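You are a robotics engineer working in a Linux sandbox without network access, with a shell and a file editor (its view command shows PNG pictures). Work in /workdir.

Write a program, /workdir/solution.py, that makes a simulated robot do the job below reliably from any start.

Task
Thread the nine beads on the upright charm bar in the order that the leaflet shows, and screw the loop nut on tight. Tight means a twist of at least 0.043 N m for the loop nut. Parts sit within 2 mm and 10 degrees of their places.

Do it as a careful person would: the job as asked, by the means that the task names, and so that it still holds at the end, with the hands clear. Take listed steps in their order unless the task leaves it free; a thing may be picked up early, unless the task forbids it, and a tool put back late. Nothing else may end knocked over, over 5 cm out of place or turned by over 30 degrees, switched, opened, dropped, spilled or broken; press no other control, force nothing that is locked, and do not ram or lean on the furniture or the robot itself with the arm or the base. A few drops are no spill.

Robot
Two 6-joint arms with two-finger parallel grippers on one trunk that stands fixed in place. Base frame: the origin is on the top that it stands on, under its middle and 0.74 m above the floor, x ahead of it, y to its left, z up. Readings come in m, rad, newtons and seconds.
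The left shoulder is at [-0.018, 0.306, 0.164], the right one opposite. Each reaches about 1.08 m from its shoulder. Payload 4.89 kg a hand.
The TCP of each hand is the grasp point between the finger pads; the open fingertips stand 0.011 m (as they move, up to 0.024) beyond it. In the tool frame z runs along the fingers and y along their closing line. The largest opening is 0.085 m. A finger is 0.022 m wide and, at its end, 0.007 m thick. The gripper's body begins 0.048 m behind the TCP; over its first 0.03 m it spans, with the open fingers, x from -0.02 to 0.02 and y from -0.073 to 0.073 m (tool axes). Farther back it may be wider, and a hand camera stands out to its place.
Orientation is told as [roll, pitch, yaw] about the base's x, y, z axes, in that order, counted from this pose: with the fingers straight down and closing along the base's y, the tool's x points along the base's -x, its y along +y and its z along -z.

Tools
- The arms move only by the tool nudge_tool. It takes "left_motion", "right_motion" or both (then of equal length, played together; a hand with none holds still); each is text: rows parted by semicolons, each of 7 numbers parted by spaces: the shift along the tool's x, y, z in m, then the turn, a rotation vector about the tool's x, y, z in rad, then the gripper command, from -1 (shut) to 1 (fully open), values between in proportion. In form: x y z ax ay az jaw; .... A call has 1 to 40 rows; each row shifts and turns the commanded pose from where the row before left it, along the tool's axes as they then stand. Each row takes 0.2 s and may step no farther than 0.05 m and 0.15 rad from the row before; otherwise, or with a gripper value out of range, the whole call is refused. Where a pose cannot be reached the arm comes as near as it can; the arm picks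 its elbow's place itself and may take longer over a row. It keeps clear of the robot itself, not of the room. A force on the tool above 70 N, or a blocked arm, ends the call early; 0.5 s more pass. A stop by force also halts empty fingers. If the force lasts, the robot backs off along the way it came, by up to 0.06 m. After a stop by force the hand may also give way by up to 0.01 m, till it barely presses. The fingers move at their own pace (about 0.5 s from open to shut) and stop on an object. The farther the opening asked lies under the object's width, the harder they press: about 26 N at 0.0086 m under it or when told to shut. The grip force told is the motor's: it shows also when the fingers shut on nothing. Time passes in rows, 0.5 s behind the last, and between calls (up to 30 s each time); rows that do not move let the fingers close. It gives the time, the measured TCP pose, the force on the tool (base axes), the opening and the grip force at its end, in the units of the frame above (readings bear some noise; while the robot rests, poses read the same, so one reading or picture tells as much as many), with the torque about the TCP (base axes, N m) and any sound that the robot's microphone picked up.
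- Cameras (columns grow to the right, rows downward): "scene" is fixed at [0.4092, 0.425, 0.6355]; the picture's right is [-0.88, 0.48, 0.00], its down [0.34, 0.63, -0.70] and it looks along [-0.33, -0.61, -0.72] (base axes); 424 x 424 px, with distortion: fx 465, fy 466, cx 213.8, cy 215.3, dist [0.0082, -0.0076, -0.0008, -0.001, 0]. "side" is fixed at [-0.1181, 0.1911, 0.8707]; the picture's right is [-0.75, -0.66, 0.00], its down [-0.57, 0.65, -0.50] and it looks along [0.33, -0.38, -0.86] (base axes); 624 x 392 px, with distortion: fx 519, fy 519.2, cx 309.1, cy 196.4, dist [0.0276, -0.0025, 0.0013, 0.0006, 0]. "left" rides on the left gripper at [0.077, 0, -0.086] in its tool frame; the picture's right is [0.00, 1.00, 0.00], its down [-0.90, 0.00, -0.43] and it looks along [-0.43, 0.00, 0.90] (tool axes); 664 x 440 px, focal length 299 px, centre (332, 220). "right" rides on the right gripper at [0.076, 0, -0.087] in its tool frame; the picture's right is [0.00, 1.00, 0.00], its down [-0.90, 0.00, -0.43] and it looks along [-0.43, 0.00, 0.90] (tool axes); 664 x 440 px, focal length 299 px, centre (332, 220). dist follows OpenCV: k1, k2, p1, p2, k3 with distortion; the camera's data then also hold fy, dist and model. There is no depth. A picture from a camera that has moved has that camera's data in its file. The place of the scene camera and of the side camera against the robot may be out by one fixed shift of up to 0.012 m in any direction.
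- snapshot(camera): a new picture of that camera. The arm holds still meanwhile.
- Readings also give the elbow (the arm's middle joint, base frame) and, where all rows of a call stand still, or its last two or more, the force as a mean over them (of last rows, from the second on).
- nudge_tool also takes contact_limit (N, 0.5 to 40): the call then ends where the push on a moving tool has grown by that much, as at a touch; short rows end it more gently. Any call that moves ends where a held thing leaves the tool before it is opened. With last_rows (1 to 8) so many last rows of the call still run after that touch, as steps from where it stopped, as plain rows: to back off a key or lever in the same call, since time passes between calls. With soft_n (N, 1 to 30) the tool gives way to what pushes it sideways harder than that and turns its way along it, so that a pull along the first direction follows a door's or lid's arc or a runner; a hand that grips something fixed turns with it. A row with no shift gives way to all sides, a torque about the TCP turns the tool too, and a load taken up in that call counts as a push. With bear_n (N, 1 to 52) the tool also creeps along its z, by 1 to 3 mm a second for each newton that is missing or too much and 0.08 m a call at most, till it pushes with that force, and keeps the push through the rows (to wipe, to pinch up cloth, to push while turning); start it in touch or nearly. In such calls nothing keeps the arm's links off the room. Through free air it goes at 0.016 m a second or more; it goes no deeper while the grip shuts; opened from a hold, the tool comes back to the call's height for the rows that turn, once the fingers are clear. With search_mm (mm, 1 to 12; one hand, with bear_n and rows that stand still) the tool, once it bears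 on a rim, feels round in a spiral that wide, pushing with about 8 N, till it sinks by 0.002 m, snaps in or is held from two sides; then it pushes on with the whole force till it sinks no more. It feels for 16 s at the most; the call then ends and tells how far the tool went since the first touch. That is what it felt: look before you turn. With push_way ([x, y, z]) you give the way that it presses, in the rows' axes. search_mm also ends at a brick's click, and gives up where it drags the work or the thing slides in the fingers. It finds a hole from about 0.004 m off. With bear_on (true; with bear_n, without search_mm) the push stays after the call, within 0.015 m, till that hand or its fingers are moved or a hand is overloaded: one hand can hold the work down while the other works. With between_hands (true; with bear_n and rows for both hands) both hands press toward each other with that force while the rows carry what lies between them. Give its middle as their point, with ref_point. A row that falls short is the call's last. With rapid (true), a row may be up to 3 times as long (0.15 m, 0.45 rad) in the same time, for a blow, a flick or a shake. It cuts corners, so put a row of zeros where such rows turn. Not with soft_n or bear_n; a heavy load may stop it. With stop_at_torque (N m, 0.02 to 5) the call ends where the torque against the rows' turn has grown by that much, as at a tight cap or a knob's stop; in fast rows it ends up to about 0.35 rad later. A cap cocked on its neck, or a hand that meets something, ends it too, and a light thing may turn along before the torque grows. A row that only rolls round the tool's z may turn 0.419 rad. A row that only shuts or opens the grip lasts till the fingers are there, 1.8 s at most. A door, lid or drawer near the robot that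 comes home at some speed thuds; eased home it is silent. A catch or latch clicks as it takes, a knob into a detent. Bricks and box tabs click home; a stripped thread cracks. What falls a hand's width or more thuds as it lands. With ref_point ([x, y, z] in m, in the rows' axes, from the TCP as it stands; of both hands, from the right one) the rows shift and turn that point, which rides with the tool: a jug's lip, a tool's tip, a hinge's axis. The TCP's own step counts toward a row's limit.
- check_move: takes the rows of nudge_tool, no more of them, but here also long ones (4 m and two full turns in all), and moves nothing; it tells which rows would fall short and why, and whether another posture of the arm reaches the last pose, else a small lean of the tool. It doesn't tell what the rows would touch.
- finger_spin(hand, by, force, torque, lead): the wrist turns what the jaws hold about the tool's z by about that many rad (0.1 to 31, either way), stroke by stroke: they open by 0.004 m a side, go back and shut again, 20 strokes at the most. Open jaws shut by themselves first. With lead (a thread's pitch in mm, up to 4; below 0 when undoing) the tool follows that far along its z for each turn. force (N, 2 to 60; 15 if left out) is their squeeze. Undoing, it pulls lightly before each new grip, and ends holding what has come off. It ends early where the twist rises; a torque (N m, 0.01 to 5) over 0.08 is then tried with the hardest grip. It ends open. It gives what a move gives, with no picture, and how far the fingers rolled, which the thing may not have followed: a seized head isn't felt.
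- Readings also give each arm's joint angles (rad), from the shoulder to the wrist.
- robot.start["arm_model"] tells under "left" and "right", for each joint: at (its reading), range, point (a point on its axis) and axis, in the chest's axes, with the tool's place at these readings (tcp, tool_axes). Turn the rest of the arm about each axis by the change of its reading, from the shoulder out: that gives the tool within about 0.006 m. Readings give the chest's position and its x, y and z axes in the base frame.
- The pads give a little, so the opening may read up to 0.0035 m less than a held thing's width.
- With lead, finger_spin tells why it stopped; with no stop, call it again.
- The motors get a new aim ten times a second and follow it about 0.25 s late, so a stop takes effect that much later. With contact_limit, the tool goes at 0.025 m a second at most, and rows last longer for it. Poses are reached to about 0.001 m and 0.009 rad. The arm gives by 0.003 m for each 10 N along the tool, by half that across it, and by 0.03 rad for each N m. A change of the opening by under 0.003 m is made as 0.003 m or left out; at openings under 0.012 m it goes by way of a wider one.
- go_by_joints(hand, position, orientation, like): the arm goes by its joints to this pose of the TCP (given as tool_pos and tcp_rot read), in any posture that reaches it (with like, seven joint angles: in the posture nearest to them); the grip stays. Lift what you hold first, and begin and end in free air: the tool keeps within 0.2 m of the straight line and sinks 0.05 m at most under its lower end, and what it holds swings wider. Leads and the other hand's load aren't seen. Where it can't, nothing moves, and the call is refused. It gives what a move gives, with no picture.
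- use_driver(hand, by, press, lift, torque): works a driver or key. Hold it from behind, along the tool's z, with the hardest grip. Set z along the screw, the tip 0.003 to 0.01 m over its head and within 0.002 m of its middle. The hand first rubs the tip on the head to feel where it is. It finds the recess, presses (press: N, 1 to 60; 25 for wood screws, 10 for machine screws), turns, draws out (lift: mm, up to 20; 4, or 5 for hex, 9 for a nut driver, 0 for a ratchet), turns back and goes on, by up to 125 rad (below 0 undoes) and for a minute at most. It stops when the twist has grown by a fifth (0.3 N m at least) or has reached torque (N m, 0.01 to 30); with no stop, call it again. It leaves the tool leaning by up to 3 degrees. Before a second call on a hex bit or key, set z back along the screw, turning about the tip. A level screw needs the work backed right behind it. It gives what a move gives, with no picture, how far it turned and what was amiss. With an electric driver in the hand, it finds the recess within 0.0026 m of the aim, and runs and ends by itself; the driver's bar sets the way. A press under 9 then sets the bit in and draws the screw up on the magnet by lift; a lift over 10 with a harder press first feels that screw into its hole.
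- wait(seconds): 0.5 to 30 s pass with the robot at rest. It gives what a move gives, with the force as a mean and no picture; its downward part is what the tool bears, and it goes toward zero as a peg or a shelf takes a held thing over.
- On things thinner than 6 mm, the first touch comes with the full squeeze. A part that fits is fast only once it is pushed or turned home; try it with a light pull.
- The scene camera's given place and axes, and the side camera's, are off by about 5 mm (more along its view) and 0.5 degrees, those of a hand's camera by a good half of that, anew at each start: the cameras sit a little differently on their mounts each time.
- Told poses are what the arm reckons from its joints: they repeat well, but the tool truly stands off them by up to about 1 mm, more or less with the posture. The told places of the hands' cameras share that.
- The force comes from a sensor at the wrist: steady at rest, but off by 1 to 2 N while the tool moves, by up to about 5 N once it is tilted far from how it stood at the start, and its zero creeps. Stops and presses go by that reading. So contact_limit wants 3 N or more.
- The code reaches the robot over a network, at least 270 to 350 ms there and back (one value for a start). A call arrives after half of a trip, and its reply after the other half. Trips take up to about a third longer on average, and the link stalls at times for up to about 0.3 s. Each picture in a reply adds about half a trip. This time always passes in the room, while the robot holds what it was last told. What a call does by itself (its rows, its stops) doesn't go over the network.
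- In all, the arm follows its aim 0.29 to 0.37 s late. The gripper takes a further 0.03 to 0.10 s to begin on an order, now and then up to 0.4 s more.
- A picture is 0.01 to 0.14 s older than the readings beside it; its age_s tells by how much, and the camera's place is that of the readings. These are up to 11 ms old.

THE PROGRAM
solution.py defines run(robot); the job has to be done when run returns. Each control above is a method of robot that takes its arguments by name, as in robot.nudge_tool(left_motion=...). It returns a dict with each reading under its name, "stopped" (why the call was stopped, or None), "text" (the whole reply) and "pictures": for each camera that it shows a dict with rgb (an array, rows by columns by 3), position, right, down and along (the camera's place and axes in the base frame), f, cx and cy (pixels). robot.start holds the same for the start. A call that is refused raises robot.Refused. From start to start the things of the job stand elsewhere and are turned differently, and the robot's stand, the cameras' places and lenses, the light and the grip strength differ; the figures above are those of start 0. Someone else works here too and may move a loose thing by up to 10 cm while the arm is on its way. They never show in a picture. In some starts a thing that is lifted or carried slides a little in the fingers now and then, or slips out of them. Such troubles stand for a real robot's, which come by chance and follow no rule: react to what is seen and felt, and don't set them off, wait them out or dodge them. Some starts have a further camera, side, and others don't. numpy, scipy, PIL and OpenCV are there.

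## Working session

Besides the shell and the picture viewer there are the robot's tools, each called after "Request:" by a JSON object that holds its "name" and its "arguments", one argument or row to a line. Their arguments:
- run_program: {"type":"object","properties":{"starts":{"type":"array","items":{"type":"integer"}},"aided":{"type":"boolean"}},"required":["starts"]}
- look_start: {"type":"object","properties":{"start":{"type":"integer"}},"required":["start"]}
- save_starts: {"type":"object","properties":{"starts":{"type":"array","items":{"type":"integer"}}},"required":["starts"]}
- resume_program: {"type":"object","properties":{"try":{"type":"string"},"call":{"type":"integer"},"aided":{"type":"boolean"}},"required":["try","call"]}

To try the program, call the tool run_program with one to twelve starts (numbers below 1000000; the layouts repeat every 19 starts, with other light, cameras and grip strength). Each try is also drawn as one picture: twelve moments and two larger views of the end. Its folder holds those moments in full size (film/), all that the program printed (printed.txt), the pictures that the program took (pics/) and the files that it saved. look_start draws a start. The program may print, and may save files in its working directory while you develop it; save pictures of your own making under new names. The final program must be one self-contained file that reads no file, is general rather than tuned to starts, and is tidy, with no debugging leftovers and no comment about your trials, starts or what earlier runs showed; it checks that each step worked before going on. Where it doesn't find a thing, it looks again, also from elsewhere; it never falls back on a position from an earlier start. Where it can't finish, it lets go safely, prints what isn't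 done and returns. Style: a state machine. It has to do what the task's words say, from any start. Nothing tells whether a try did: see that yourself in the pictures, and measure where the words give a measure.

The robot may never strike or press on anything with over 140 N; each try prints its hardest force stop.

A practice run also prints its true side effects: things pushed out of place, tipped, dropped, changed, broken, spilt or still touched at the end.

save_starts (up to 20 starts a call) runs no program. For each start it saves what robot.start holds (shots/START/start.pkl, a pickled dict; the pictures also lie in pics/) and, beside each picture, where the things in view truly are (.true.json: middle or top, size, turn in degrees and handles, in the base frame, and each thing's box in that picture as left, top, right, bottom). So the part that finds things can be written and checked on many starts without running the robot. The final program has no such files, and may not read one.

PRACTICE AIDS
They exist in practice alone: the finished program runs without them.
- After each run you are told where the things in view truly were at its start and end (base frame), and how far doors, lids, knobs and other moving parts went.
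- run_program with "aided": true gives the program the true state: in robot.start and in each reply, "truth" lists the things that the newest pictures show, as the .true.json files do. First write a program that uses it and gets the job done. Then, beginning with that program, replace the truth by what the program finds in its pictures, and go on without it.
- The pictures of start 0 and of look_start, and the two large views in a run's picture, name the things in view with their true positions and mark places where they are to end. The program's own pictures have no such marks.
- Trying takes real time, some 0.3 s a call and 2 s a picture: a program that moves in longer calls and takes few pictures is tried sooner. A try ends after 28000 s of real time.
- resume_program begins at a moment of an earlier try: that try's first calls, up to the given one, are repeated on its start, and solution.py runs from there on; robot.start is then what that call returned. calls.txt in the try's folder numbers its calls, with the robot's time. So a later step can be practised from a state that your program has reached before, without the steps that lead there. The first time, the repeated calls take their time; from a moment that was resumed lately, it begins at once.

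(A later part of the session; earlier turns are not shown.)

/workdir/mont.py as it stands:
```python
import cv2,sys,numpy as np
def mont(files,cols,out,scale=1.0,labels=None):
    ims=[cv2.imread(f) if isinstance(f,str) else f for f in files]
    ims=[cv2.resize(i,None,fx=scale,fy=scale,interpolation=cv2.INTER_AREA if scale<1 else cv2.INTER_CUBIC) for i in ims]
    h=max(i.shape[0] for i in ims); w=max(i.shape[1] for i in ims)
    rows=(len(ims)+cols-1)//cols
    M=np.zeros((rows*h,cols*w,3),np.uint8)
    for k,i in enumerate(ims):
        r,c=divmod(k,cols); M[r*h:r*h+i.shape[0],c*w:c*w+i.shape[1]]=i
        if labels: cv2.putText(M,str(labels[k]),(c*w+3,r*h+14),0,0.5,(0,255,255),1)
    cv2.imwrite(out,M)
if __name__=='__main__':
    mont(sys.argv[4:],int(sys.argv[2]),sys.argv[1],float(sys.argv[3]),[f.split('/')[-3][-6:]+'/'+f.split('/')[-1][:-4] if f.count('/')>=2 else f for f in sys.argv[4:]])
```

View /workdir/view/side.png

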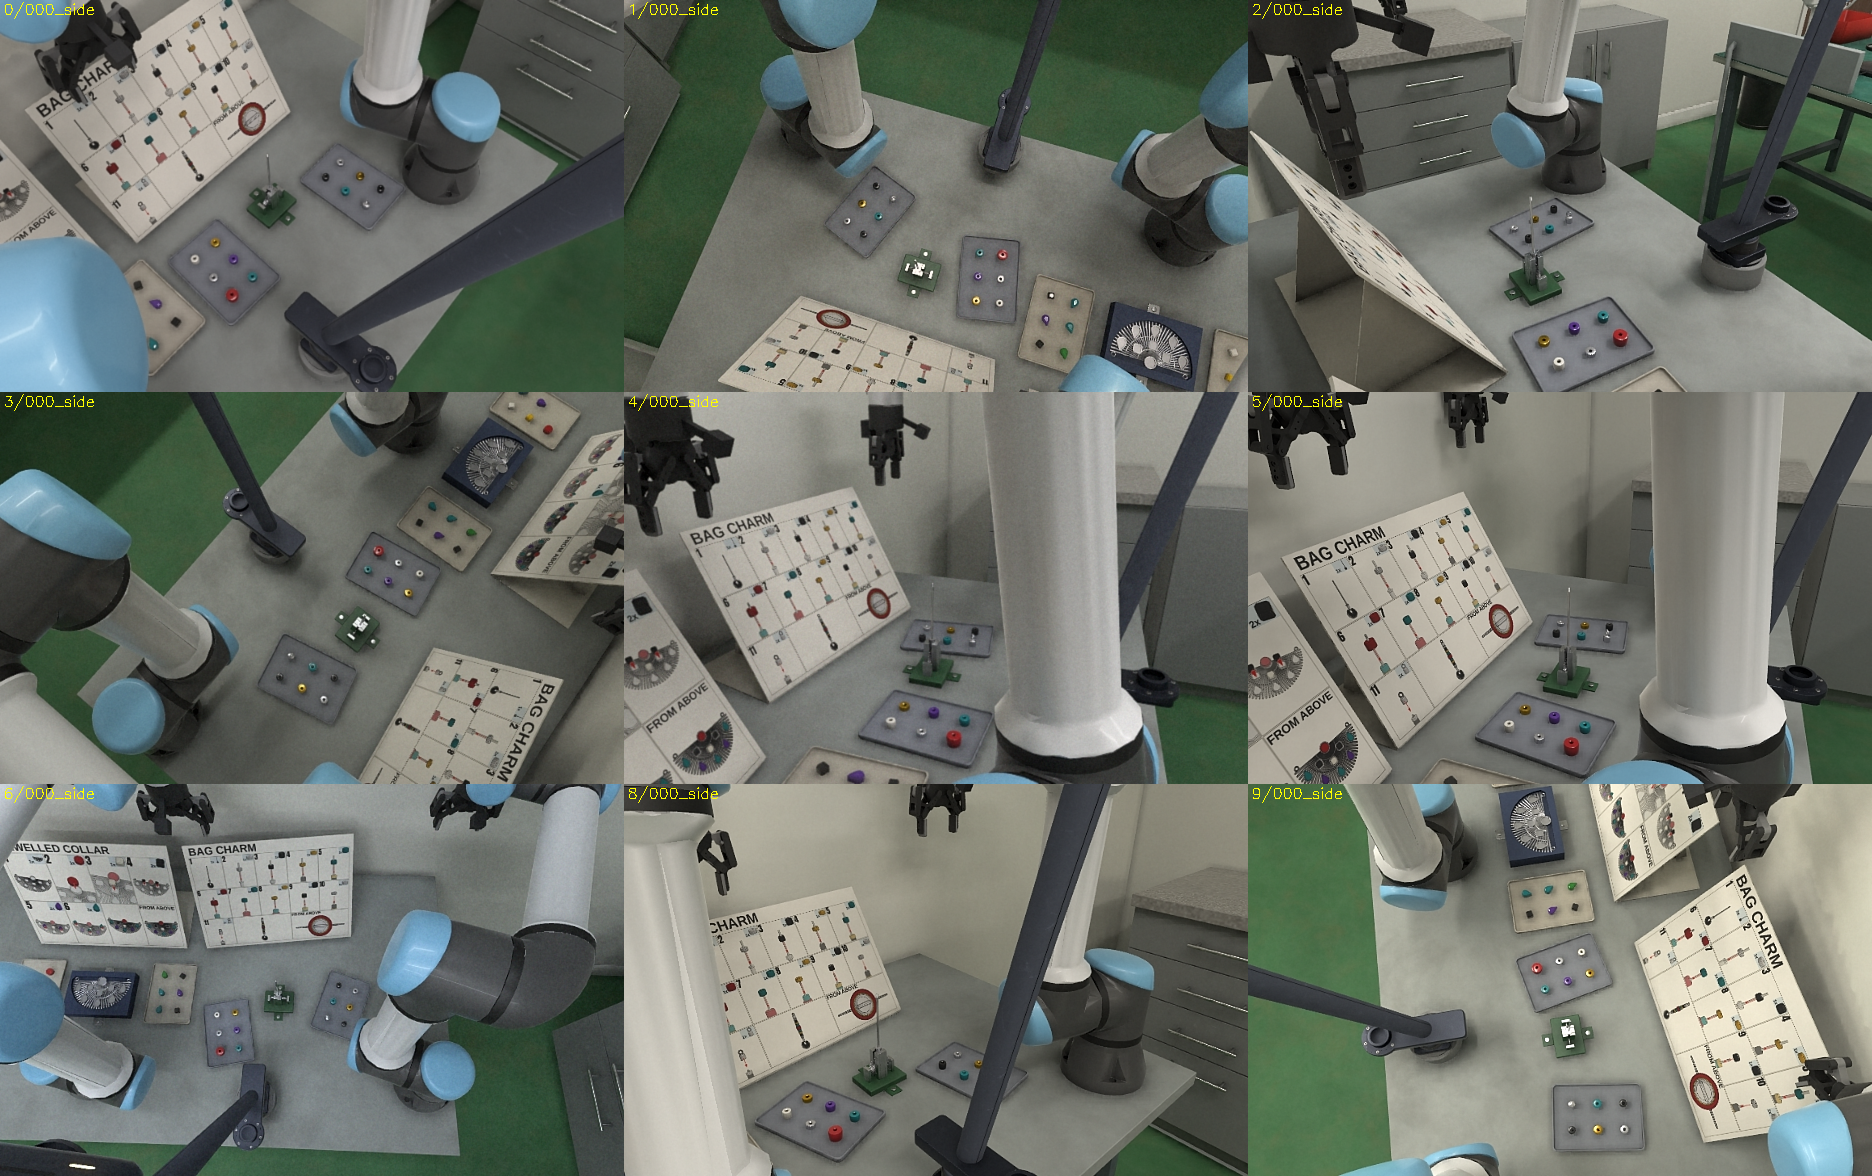

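View /workdir/view/scene.png

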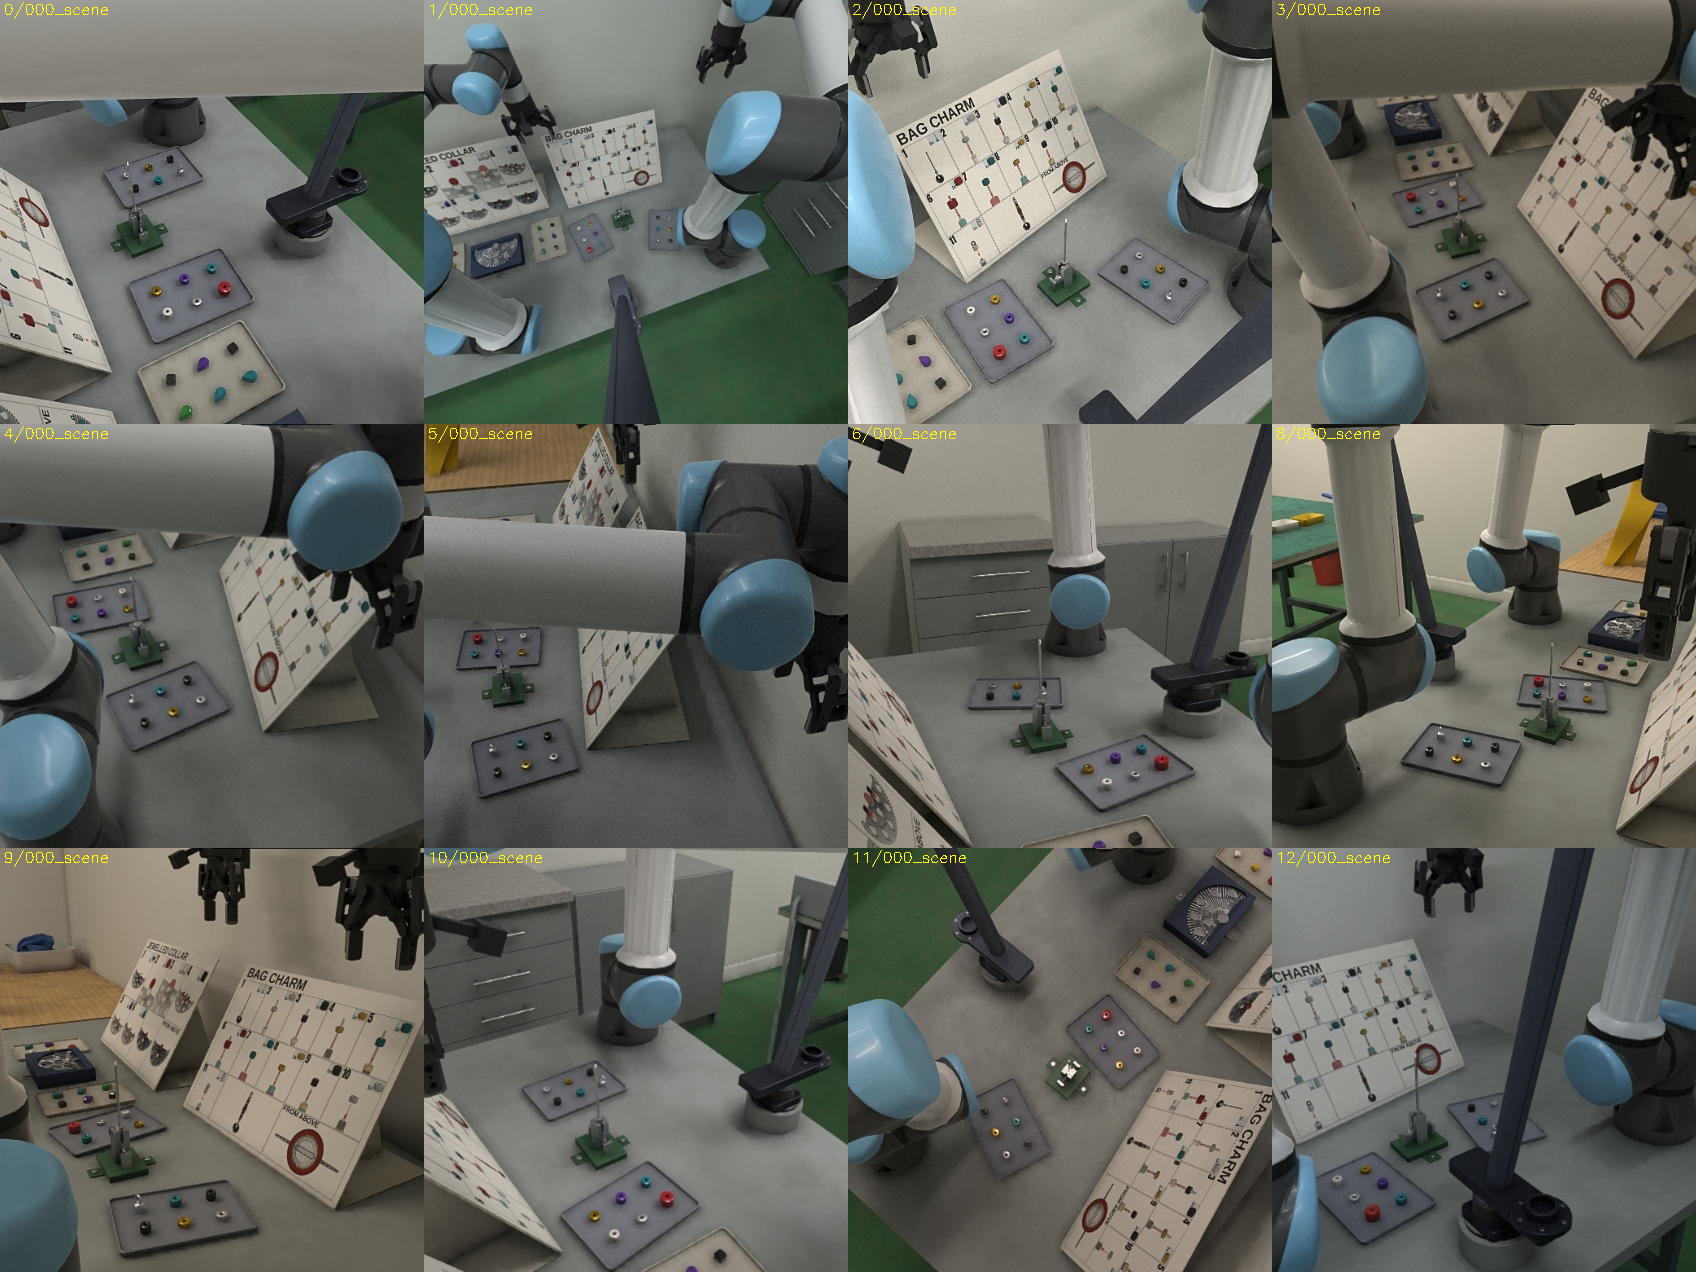

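View /workdir/view/left.png

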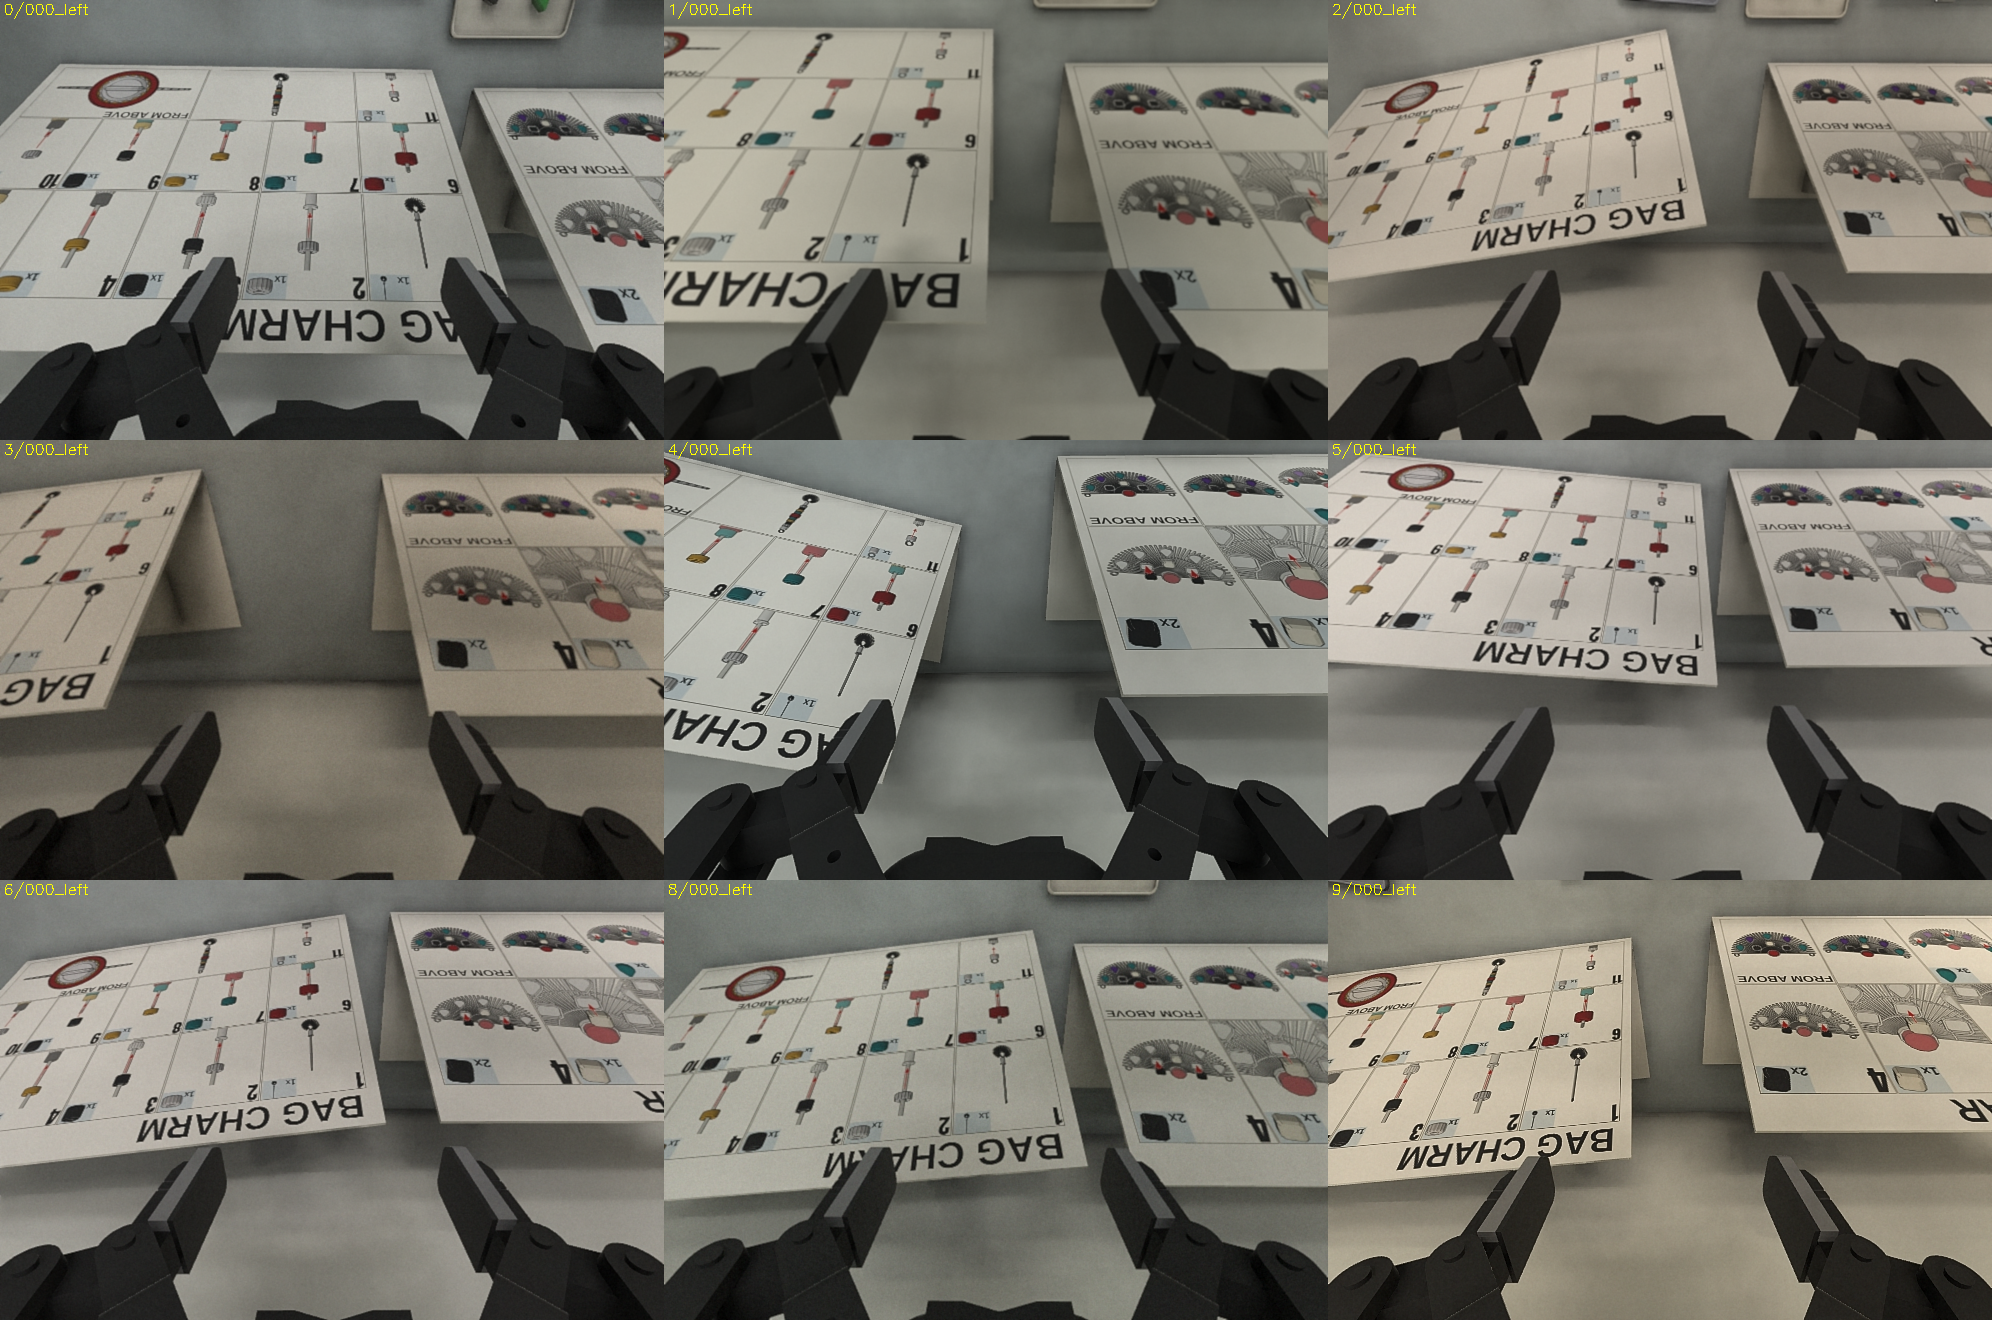

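```bash
cd /workdir; mkdir -p dev; cat > dev/base.py <<'E'
import numpy as np, cv2, pickle, time
from scipy.spatial.transform import Rotation as Rot
R0=np.diag([-1.,1,-1])
def rpy2R(r): return Rot.from_euler('xyz',r).as_matrix()@R0
class Arm:
    def __init__(s,robot,side,box):
        s.r=robot; s.side=side; s.box=box; s.jaw=1.0
    @property
    def last(s): return s.box[0]
    @property
    def p(s): return np.array(s.last[s.side+'_tool_pos'])
    @property
    def R(s): return rpy2R(s.last[s.side+'_tcp_rot'])
    def rows(s,p,R=None,jaw=None,step=0.04,astep=0.14,p0=None,Rs=None):
        p0=s.p if p0 is None else p0; Rs=s.R if Rs is None else Rs
        R=Rs if R is None else R
        if jaw is not None: s.jaw=jaw
        d=np.array(p)-p0; rv=Rot.from_matrix(Rs.T@R).as_rotvec()
        n=max(1,int(np.ceil(max(np.linalg.norm(d)/step,np.linalg.norm(rv)/astep))))
        out=[]
        for i in range(n):
            Ri=Rs@Rot.from_rotvec(rv*i/n).as_matrix()
            out.append([*(Ri.T@d/n),*(rv/n),s.jaw])
        return out
    def send(s,rows,**k):
        t=';'.join(' '.join('%.6f'%v for v in r) for r in rows)
        s.box[0]=s.r.nudge_tool(**{s.side+'_motion':t},**k)
        return s.last
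    def go(s,p,R=None,jaw=None,step=0.04,astep=0.14,**k):
        rows=s.rows(p,R,jaw,step,astep)
        while rows:
            r=s.send(rows[:40],**k); rows=rows[40:]
            if r['stopped']: break
        print(s.side,'go',np.round(p,4),'->',s.p,s.last[s.side+'_tcp_rot'],'F',s.last[s.side+'_wrist_force'],'w',s.last[s.side+'_width'],'t',r['clock'],r['stopped'],list(r['pictures']))
        return r
LOG=[]
def snap(robot,box,cam,tag=''):
    r=robot.snapshot(camera=cam); box[0]=r
    LOG.append((tag,cam,r)); return r['pictures'][cam]
def dump(name='log.pkl'):
    pickle.dump(LOG,open(name,'wb'))
E
cat > dev/e1.py <<'E'
def run(robot):
    box=[robot.start]; L=Arm(robot,'left',box); R=Arm(robot,'right',box)
    print([m for m in dir(robot) if not m.startswith('_')])
    r=L.go(L.p+[0,0,0.06]); print(r['text']); print(r.keys())
    L.go([0.2,-0.05,0.35],rpy2R([0,0,0])); snap(robot,box,'left','over'); print(box[0]['text'])
    L.go([0.3,-0.127,0.30],rpy2R([0,-0.5,0])); snap(robot,box,'left','leaflet')
    L.go([0.26,-0.142,0.25],rpy2R([0,0,0]))
    L.go([0.26,-0.142,0.20]); snap(robot,box,'left','bar')
    L.go([0.26,-0.142,0.17]); snap(robot,box,'left','bar')
    L.go([0.26,-0.142,0.145]); snap(robot,box,'left','bar');snap(robot,box,'side','bar');snap(robot,box,'scene','bar')
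    L.go([0.26,-0.142,0.25])
    L.go([0.235,0.014,0.25]); L.go([0.22,0.014,0.10]); snap(robot,box,'left','tray')
    L.go([0.185,0.04,0.05]); snap(robot,box,'left','drum')
    L.go([0.235,0.038,0.04]); snap(robot,box,'left','ribbed')
    L.go([0.235,0.038,0.25])
    L.go([0.17,-0.25,0.25]);snap(robot,box,'left','rt')
    L.go([0.16,-0.25,0.15]);snap(robot,box,'left','rt');snap(robot,box,'side','rt')
    L.go([0.121,-0.257,0.05]);snap(robot,box,'left','nut');snap(robot,box,'side','rt');snap(robot,box,'scene','rt')
    print(box[0]['text'])
    L.go([0.14,-0.25,0.25])
    dump()
E
cat dev/base.py dev/e1.py > solution.py
```

```text
(no output)
```

Request:
{"name": "run_program", "arguments": {
  "starts": [0],
  "aided": true
}}

```text
start 0: the program crashed; ended at 4 s after 3 calls; force stops 0; side effects: none; picture: runs/002_start0/film.png
truly, at the start (base frame, m): ribbed bead middle [0.235, 0.038, 0.008], turned -92.0 degrees; barrel bead middle [0.122, -0.305, 0.011], turned -89.0 degrees; ring bead middle [0.283, -0.012, 0.008], turned -92.0 degrees; barrel bead middle [0.171, -0.256, 0.01], turned -89.0 degrees; drum bead middle [0.185, 0.04, 0.012], turned -92.0 degrees; barrel bead middle [0.183, -0.008, 0.01], turned -92.0 degrees; ring bead middle [0.172, -0.304, 0.008], turned -89.0 degrees; barrel bead middle [0.221, -0.255, 0.011], turned -89.0 degrees; ribbed bead middle [0.222, -0.303, 0.008], turned -89.0 degrees; loop nut middle [0.121, -0.257, 0.017], turned -64.0 degrees; charm leaflet middle [0.488, -0.127, 0.133], turned -91.0 degrees; charm bar middle [0.26, -0.142, 0.094], turned -90.0 degrees; spare bead middle [0.285, 0.036, 0.011], turned -92.0 degrees; square stone middle [0.325, 0.135, 0.01], turned -117.0 degrees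; spare bead middle [0.233, -0.01, 0.01], turned -92.0 degrees; bead tray middle [0.234, 0.014, 0.005], turned -92.0 degrees
truly, at the end (base frame, m): ribbed bead middle [0.235, 0.038, 0.008], turned -92.0 degrees; barrel bead middle [0.122, -0.305, 0.011], turned -89.0 degrees; ring bead middle [0.283, -0.012, 0.008], turned -92.0 degrees; barrel bead middle [0.171, -0.256, 0.01], turned -89.0 degrees; drum bead middle [0.185, 0.04, 0.012], turned -92.0 degrees; barrel bead middle [0.183, -0.008, 0.01], turned -92.0 degrees; ring bead middle [0.172, -0.304, 0.008], turned -89.0 degrees; barrel bead middle [0.221, -0.255, 0.011], turned -89.0 degrees; ribbed bead middle [0.222, -0.303, 0.008], turned -89.0 degrees; loop nut middle [0.121, -0.257, 0.017], turned -64.0 degrees; charm bar middle [0.26, -0.142, 0.094], turned -90.0 degrees; spare bead middle [0.233, -0.01, 0.01], turned -92.0 degrees; bead tray middle [0.234, 0.014, 0.005], turned -92.0 degrees; spare bead middle [0.285, 0.036, 0.011], turned -92.0 degrees; square stone middle [0.225, 0.135, 0.01], turned -81.0 degrees; charm leaflet middle [0.488, -0.127, 0.133], turned -91.0 degrees
['Refused', 'start']
left go [ 0.4738 -0.027   0.3552] -> [ 0.4737 -0.027   0.3554] [0.0, 0.0, 0.0] F [0.0, 0.4, -0.4] w 0.0852 t 1.2 None []
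clock: 1.2
left_tool_pos: [0.4737, -0.027, 0.3554]
left_tcp_rot: [0.0, 0.0, 0.0]
left_wrist_force: [0.0, 0.4, -0.4]
left_wrist_torque: [-0.05, 0.0, -0.02]
left_width: 0.0852
left_grasp_force: 0.0
left_joint angles: [0.602, 0.244, 0.0, 1.272, 1.517, 1.571, 0.602]
left_elbow: [0.1411, 0.356, 0.5761]
right_tool_pos: [0.3257, -0.7776, 0.3674]
right_tcp_rot: [0.0, 0.0, 0.0]
right_wrist_force: [0.0, 0.0, 0.0]
right_wrist_torque: [0.0, 0.0, 0.0]
right_width: 0.0852
right_grasp_force: 0.1
right_joint angles: [-1.237, -0.155, 0.0, 1.662, 1.504, 1.571, -1.237]
right_elbow: [0.0451, -0.3553, 0.5841]
left joints allow a turn about the tool's z of: [3.665, -2.443]
chest position: [0.0001, -0.0001, 0.164]
chest axes: [[1.0, 0.0, 0.0], [0.0, 1.0, 0.0], [0.0, 0.0, 1.0]]
dict_keys(['stopped', 'text', 'clock', 'left_tool_pos', 'left_tcp_rot', 'left_wrist_force', 'left_wrist_torque', 'left_width', 'left_grasp_force', 'left_joint angles', 'left_elbow', 'right_tool_pos', 'right_tcp_rot', 'right_wrist_force', 'right_wrist_torque', 'right_width', 'right_grasp_force', 'right_joint angles', 'right_elbow', "left joints allow a turn about the tool's z of", 'chest position', 'chest axes', 'truth', 'pictures'])
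left go [ 0.2  -0.05  0.35] -> [ 0.1997 -0.0499  0.3498] [0.002, -0.003, 0.0] F [0.4, 0.5, -0.2] w 0.0852 t 3.5 None []
taken
Traceback (most recent call last):
  File "solution.py", line 47, in run
    L.go([0.3,-0.127,0.30],rpy2R([0,-0.5,0])); snap(robot,box,'left','leaflet')
    ~~~~^^^^^^^^^^^^^^^^^^^^^^^^^^^^^^^^^^^^^
  File "solution.py", line 30, in go
    rows=s.rows(p,R,jaw,step,astep)
  File "solution.py", line 15, in rows
    p0=s.p if p0 is None else p0; Rs=s.R if Rs is None else Rs
       ^^^
  File "solution.py", line 11, in p
    def p(s): return np.array(s.last[s.side+'_tool_pos'])
                              ~~~~~~^^^^^^^^^^^^^^^^^^^^
KeyError: 'left_tool_pos'
```

```bash
cd /workdir; python3 - <<'E'
s=open('dev/base.py').read()
s=s.replace("r=robot.snapshot(camera=cam); box[0]=r\n    LOG.append((tag,cam,r))","r=robot.snapshot(camera=cam)\n    LOG.append((tag,cam,r,box[0]))")
open('dev/base.py','w').write(s)
E
cat dev/base.py dev/e1.py > solution.py; ls runs/002_start0 runs/002_start0/*/; cat runs/002_start0/calls.txt
```

```text
runs/002_start0:
calls.txt
film
film.png
pics
printed.txt
solution.py

runs/002_start0/film/:
00_0s.png
01_0s.png
02_0s.png
03_0s.png
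04_0s.png
05_0s.png
06_4s.png
07_4s.png
08_4s.png
09_4s.png
10_4s.png
11_4s.png

runs/002_start0/pics/:
000_left.json
000_left.png
000_right.json
000_right.png
000_scene.json
000_scene.png
000_side.json
000_side.png
003_left.json
003_left.png
1 1.2 s nudge_tool
2 3.5 s nudge_tool
3 3.8 s snapshot
```

Request:
{"name": "run_program", "arguments": {
  "starts": [0],
  "aided": true
}}

```text
start 0: the program ran to its end; ended at 34 s after 33 calls; force stops 0; side effects: none; picture: runs/003_start0/film.png
truly, at the start (base frame, m): ribbed bead middle [0.235, 0.038, 0.008], turned -92.0 degrees; barrel bead middle [0.122, -0.305, 0.011], turned -89.0 degrees; ring bead middle [0.283, -0.012, 0.008], turned -92.0 degrees; barrel bead middle [0.171, -0.256, 0.01], turned -89.0 degrees; drum bead middle [0.185, 0.04, 0.012], turned -92.0 degrees; barrel bead middle [0.183, -0.008, 0.01], turned -92.0 degrees; ring bead middle [0.172, -0.304, 0.008], turned -89.0 degrees; barrel bead middle [0.221, -0.255, 0.011], turned -89.0 degrees; ribbed bead middle [0.222, -0.303, 0.008], turned -89.0 degrees; loop nut middle [0.121, -0.257, 0.017], turned -64.0 degrees; charm leaflet middle [0.488, -0.127, 0.133], turned -91.0 degrees; charm bar middle [0.26, -0.142, 0.094], turned -90.0 degrees; spare bead middle [0.285, 0.036, 0.011], turned -92.0 degrees; square stone middle [0.325, 0.135, 0.01], turned -117.0 degrees; spare bead middle [0.233, -0.01, 0.01], turned -92.0 degrees; bead tray middle [0.234, 0.014, 0.005], turned -92.0 degrees
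truly, at the end (base frame, m): ribbed bead middle [0.235, 0.038, 0.008], turned -92.0 degrees; barrel bead middle [0.122, -0.305, 0.011], turned -89.0 degrees; ring bead middle [0.283, -0.012, 0.008], turned -92.0 degrees; barrel bead middle [0.171, -0.256, 0.01], turned -89.0 degrees; drum bead middle [0.185, 0.04, 0.012], turned -92.0 degrees; barrel bead middle [0.183, -0.008, 0.01], turned -92.0 degrees; ring bead middle [0.172, -0.304, 0.008], turned -89.0 degrees; barrel bead middle [0.221, -0.255, 0.011], turned -89.0 degrees; ribbed bead middle [0.222, -0.303, 0.008], turned -89.0 degrees; loop nut middle [0.121, -0.257, 0.017], turned -64.0 degrees; charm bar middle [0.26, -0.142, 0.094], turned -90.0 degrees; bead tray middle [0.172, -0.28, 0.005], turned -89.0 degrees; spare bead middle [0.233, -0.01, 0.01], turned -92.0 degrees; bead tray middle [0.234, 0.014, 0.005], turned -92.0 degrees; spare bead middle [0.285, 0.036, 0.011], turned -92.0 degrees; charm leaflet middle [0.488, -0.127, 0.133], turned -91.0 degrees
 0.2599 -0.1421  0.1991] [-0.005, -0.009, -0.002] F [0.2, 0.4, 0.5] w 0.0852 t 9.1 None []
left go [ 0.26  -0.142  0.17 ] -> [ 0.2602 -0.1422  0.1705] [-0.005, -0.009, -0.002] F [-0.4, 0.7, 0.7] w 0.0852 t 10.7 None []
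left go [ 0.26  -0.142  0.145] -> [ 0.2597 -0.1418  0.1446] [-0.005, -0.009, -0.002] F [-0.5, 0.3, 0.7] w 0.0852 t 12.3 None []
left go [ 0.26  -0.142  0.25 ] -> [ 0.2596 -0.1417  0.25  ] [-0.007, -0.009, -0.002] F [0.0, 0.6, -0.1] w 0.0852 t 15.2 None []
left go [0.235 0.014 0.25 ] -> [0.2354 0.0139 0.25  ] [-0.011, -0.009, -0.002] F [-0.4, 0.1, 0.7] w 0.0852 t 16.9 None []
left go [0.22  0.014 0.1  ] -> [0.2202 0.0149 0.1005] [-0.003, -0.009, -0.002] F [0.3, 0.1, 0.1] w 0.0852 t 18.6 None []
left go [0.185 0.04  0.05 ] -> [0.1852 0.0403 0.0501] [-0.005, -0.011, -0.002] F [0.5, -0.3, 0.6] w 0.0852 t 20.3 None []
left go [0.235 0.038 0.04 ] -> [0.2345 0.0376 0.0397] [-0.005, -0.007, -0.002] F [0.2, 0.2, 0.1] w 0.0852 t 22.2 None []
left go [0.235 0.038 0.25 ] -> [0.2347 0.0376 0.2498] [-0.007, -0.01, -0.001] F [-0.3, 0.4, 0.3] w 0.0852 t 24.8 None []
left go [ 0.17 -0.25  0.25] -> [ 0.1823 -0.1898  0.2496] [-0.003, -0.008, -0.002] F [-0.4, 0.4, 0.1] w 0.0852 t 27.1 None []
left go [ 0.16 -0.25  0.15] -> [ 0.1817 -0.1908  0.2487] [-0.005, -0.008, -0.002] F [-0.5, 0.7, 0.1] w 0.0852 t 28.8 None []
left go [ 0.121 -0.257  0.05 ] -> [ 0.1818 -0.1908  0.2487] [-0.005, -0.008, -0.002] F [-0.3, 0.5, 0.1] w 0.0852 t 30.8 None []
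clock: 30.8
left_tool_pos: [0.1818, -0.1908, 0.2487]
left_tcp_rot: [-0.005, -0.008, -0.002]
left_wrist_force: [-0.3, 0.5, 0.1]
left_wrist_torque: [-0.06, -0.05, 0.0]
left_width: 0.0852
left_grasp_force: 0.0
left_joint angles: [1.159, 0.293, 0.0, 1.487, 1.789, 1.576, 1.157]
left_elbow: [0.103, 0.3051, 0.571]
left hand out of reach, approached as far as the arm can: row 1 (row 1: the arm would meet the other arm; short by 0.036 m and 0.0 rad)
right_tool_pos: [0.3257, -0.7776, 0.3674]
right_tcp_rot: [0.0, 0.0, 0.0]
right_wrist_force: [-0.1, -0.7, 0.6]
right_wrist_torque: [0.1, -0.02, 0.0]
right_width: 0.0852
right_grasp_force: 0.1
right_joint angles: [-1.237, -0.155, 0.0, 1.662, 1.504, 1.571, -1.237]
right_elbow: [0.0451, -0.3553, 0.5841]
left joints allow a turn about the tool's z of: [4.189, -1.745]
chest position: [0.0001, -0.0001, 0.164]
chest axes: [[1.0, 0.0, 0.0], [0.0, 1.0, 0.0], [0.0, 0.0, 1.0]]
left go [ 0.14 -0.25  0.25] -> [ 0.1818 -0.1908  0.2487] [-0.005, -0.008, -0.002] F [-0.5, 0.4, 0.1] w 0.0852 t 33.4 None []
```

```bash
cd /workdir; ls runs/003_start0 runs/003_start0/pics | tr '\n' ' '; head -40 runs/003_start0/printed.txt | cut -c1-200 | tail -18;  python3 mont.py view/a.png 3 1 $(ls runs/003_start0/pics/*left.png | tail -n +2 | head -9)
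```

```text
runs/003_start0: calls.txt film film.png log.pkl pics printed.txt solution.py  runs/003_start0/pics: 000_left.json 000_left.png 000_right.json 000_right.png 000_scene.json 000_scene.png 000_side.json 000_side.png 003_left.json 003_left.png 006_left.json 006_left.png 009_left.json 009_left.png 012_left.json 012_left.png 014_left.json 014_left.png 015_side.json 015_side.png 016_scene.json 016_scene.png 021_left.json 021_left.png 023_left.json 023_left.png 025_left.json 025_left.png 029_left.json 029_left.png 031_left.json 031_left.png 032_side.json 032_side.png 035_left.json 035_left.png 036_side.json 036_side.png 037_scene.json 037_scene.png dict_keys(['stopped', 'text', 'clock', 'left_tool_pos', 'left_tcp_rot', 'left_wrist_force', 'left_wrist_torque', 'left_width', 'left_grasp_force', 'left_joint angles', 'left_elbow', 'right_tool_pos', 
left go [ 0.2  -0.05  0.35] -> [ 0.1999 -0.0497  0.3506] [0.002, -0.003, 0.0] F [0.3, 0.1, 0.2] w 0.0852 t 3.5 None []
clock: 3.5
left_tool_pos: [0.1999, -0.0497, 0.3506]
left_tcp_rot: [0.002, -0.003, 0.0]
left_wrist_force: [0.3, 0.1, 0.2]
left_wrist_torque: [0.01, 0.06, -0.01]
left_width: 0.0852
left_grasp_force: 0.0
left_joint angles: [1.005, -0.049, 0.0, 1.609, 1.562, 1.574, 1.005]
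left_elbow: [0.0429, 0.4339, 0.5891]
right_tool_pos: [0.3257, -0.7775, 0.3673]
right_tcp_rot: [0.002, 0.0, 0.0]
right_wrist_force: [-0.1, 0.1, 0.0]
right_wrist_torque: [0.0, -0.01, 0.0]
right_width: 0.0852
right_grasp_force: 0.1
right_joint angles: [-1.237, -0.155, 0.0, 1.662, 1.504, 1.571, -1.237]
```

View /workdir/view/a.png

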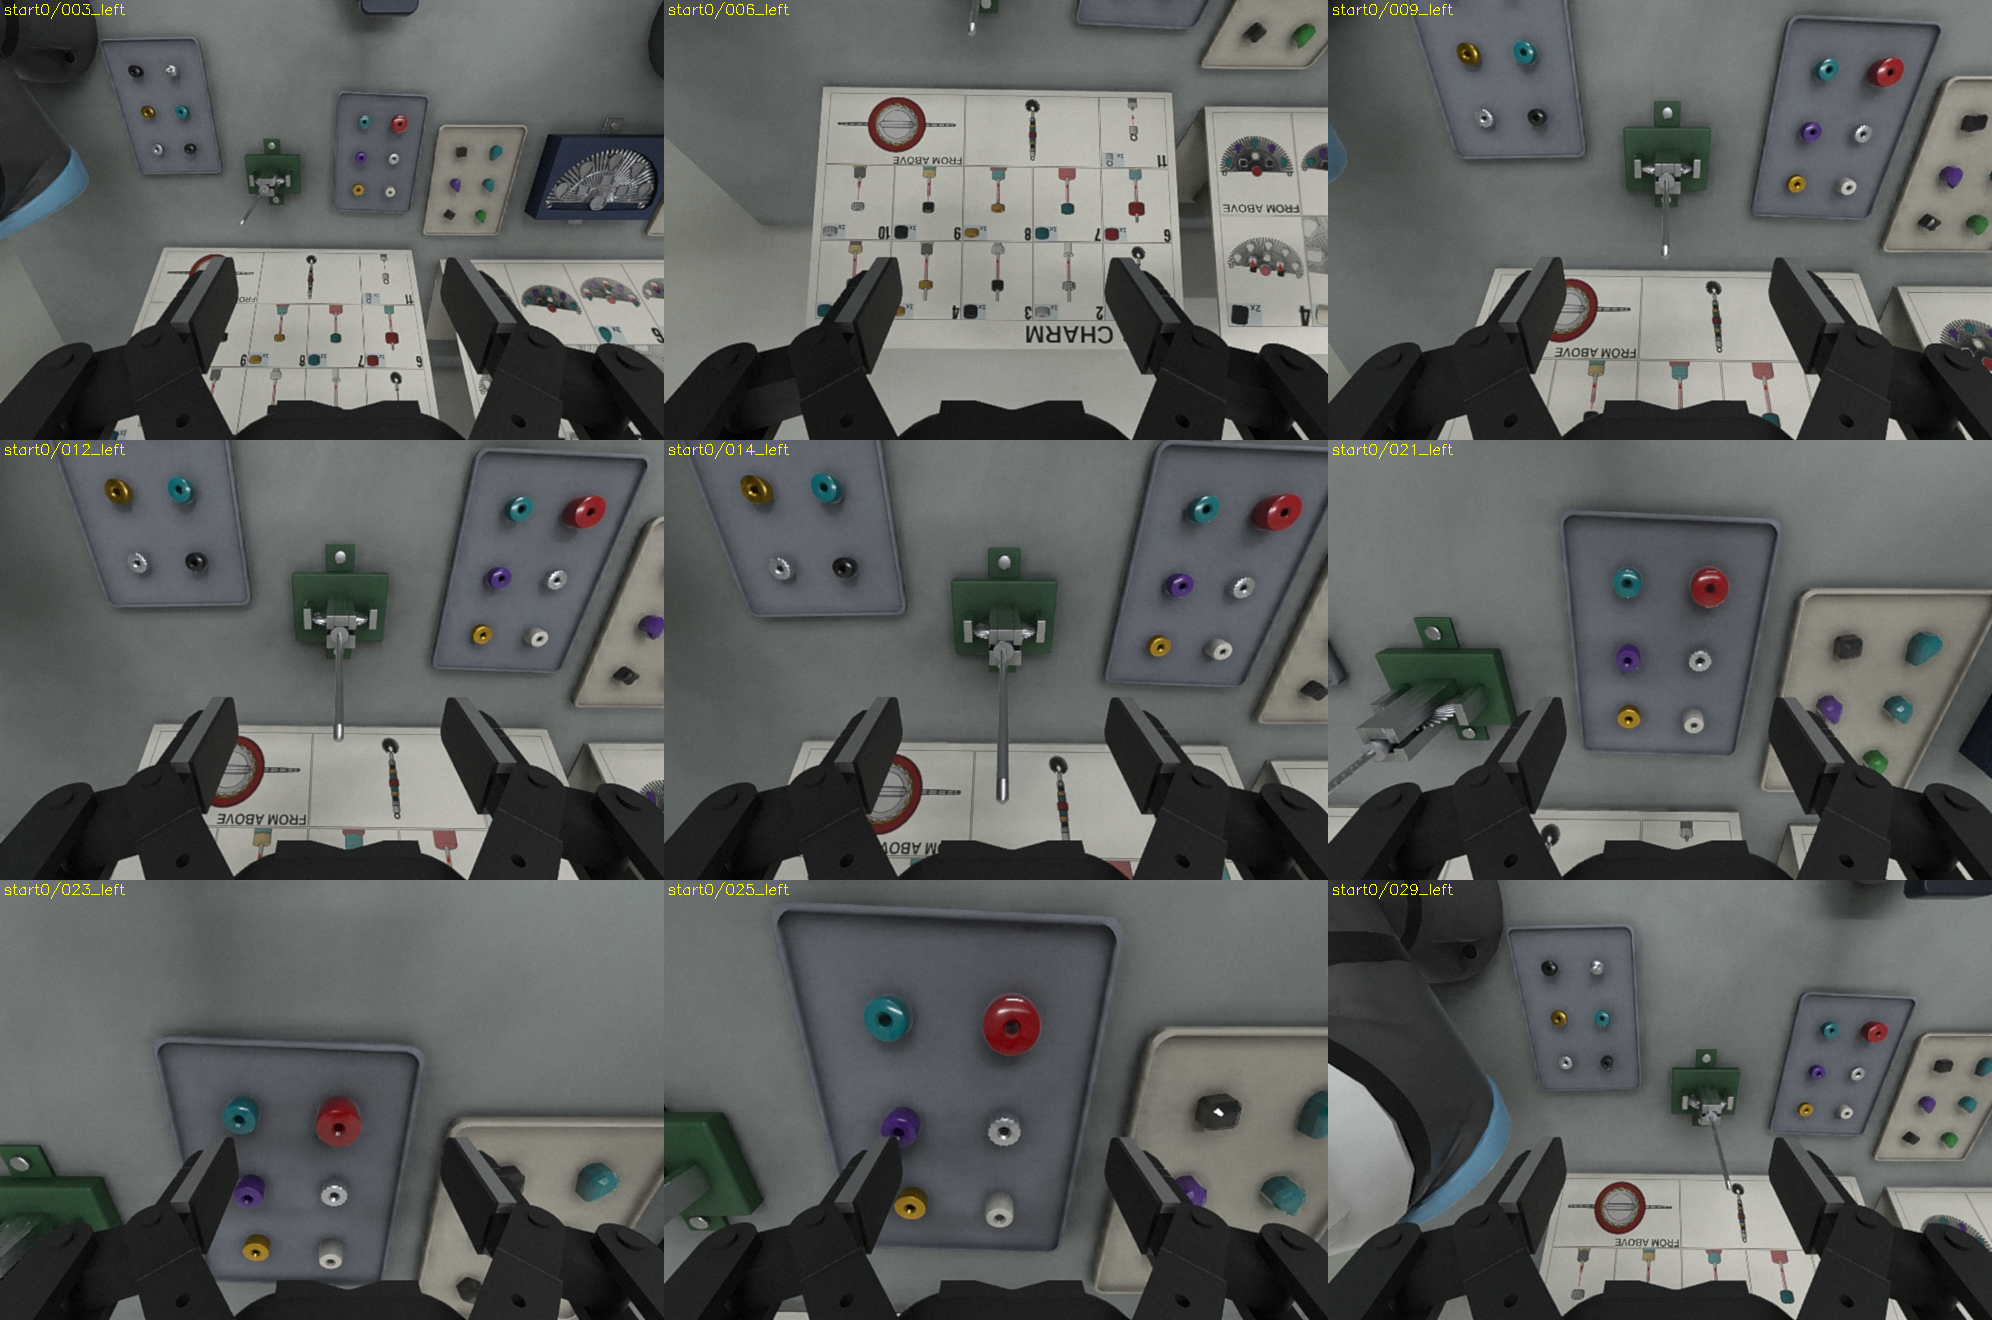

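```bash
cd /workdir; python3 - <<'E'
import cv2,numpy as np
from mont import mont
P='runs/003_start0/pics/'
def crop(f,x,y,w,h,s): 
    return cv2.resize(cv2.imread(P+f+'.png')[y-h//2:y+h//2,x-w//2:x+w//2],None,fx=s,fy=s,interpolation=cv2.INTER_CUBIC)
mont([crop('014_left',338,340,70,70,7),crop('012_left',338,285,70,70,7),crop('025_left',347,145,70,70,7),crop('025_left',340,250,70,70,7),crop('025_left',222,138,70,70,7),crop('014_left',338,200,100,100,4.9),crop('029_left',269,88,35,35,14),crop('025_left',335,333,70,70,7)],4,'view/a.png')
cv2.imwrite('view/b.png',cv2.resize(cv2.imread(P+'006_left.png')[80:350,140:530][::-1,::-1],None,fx=3,fy=3,interpolation=cv2.INTER_CUBIC))
E
```

```text
(no output)
```

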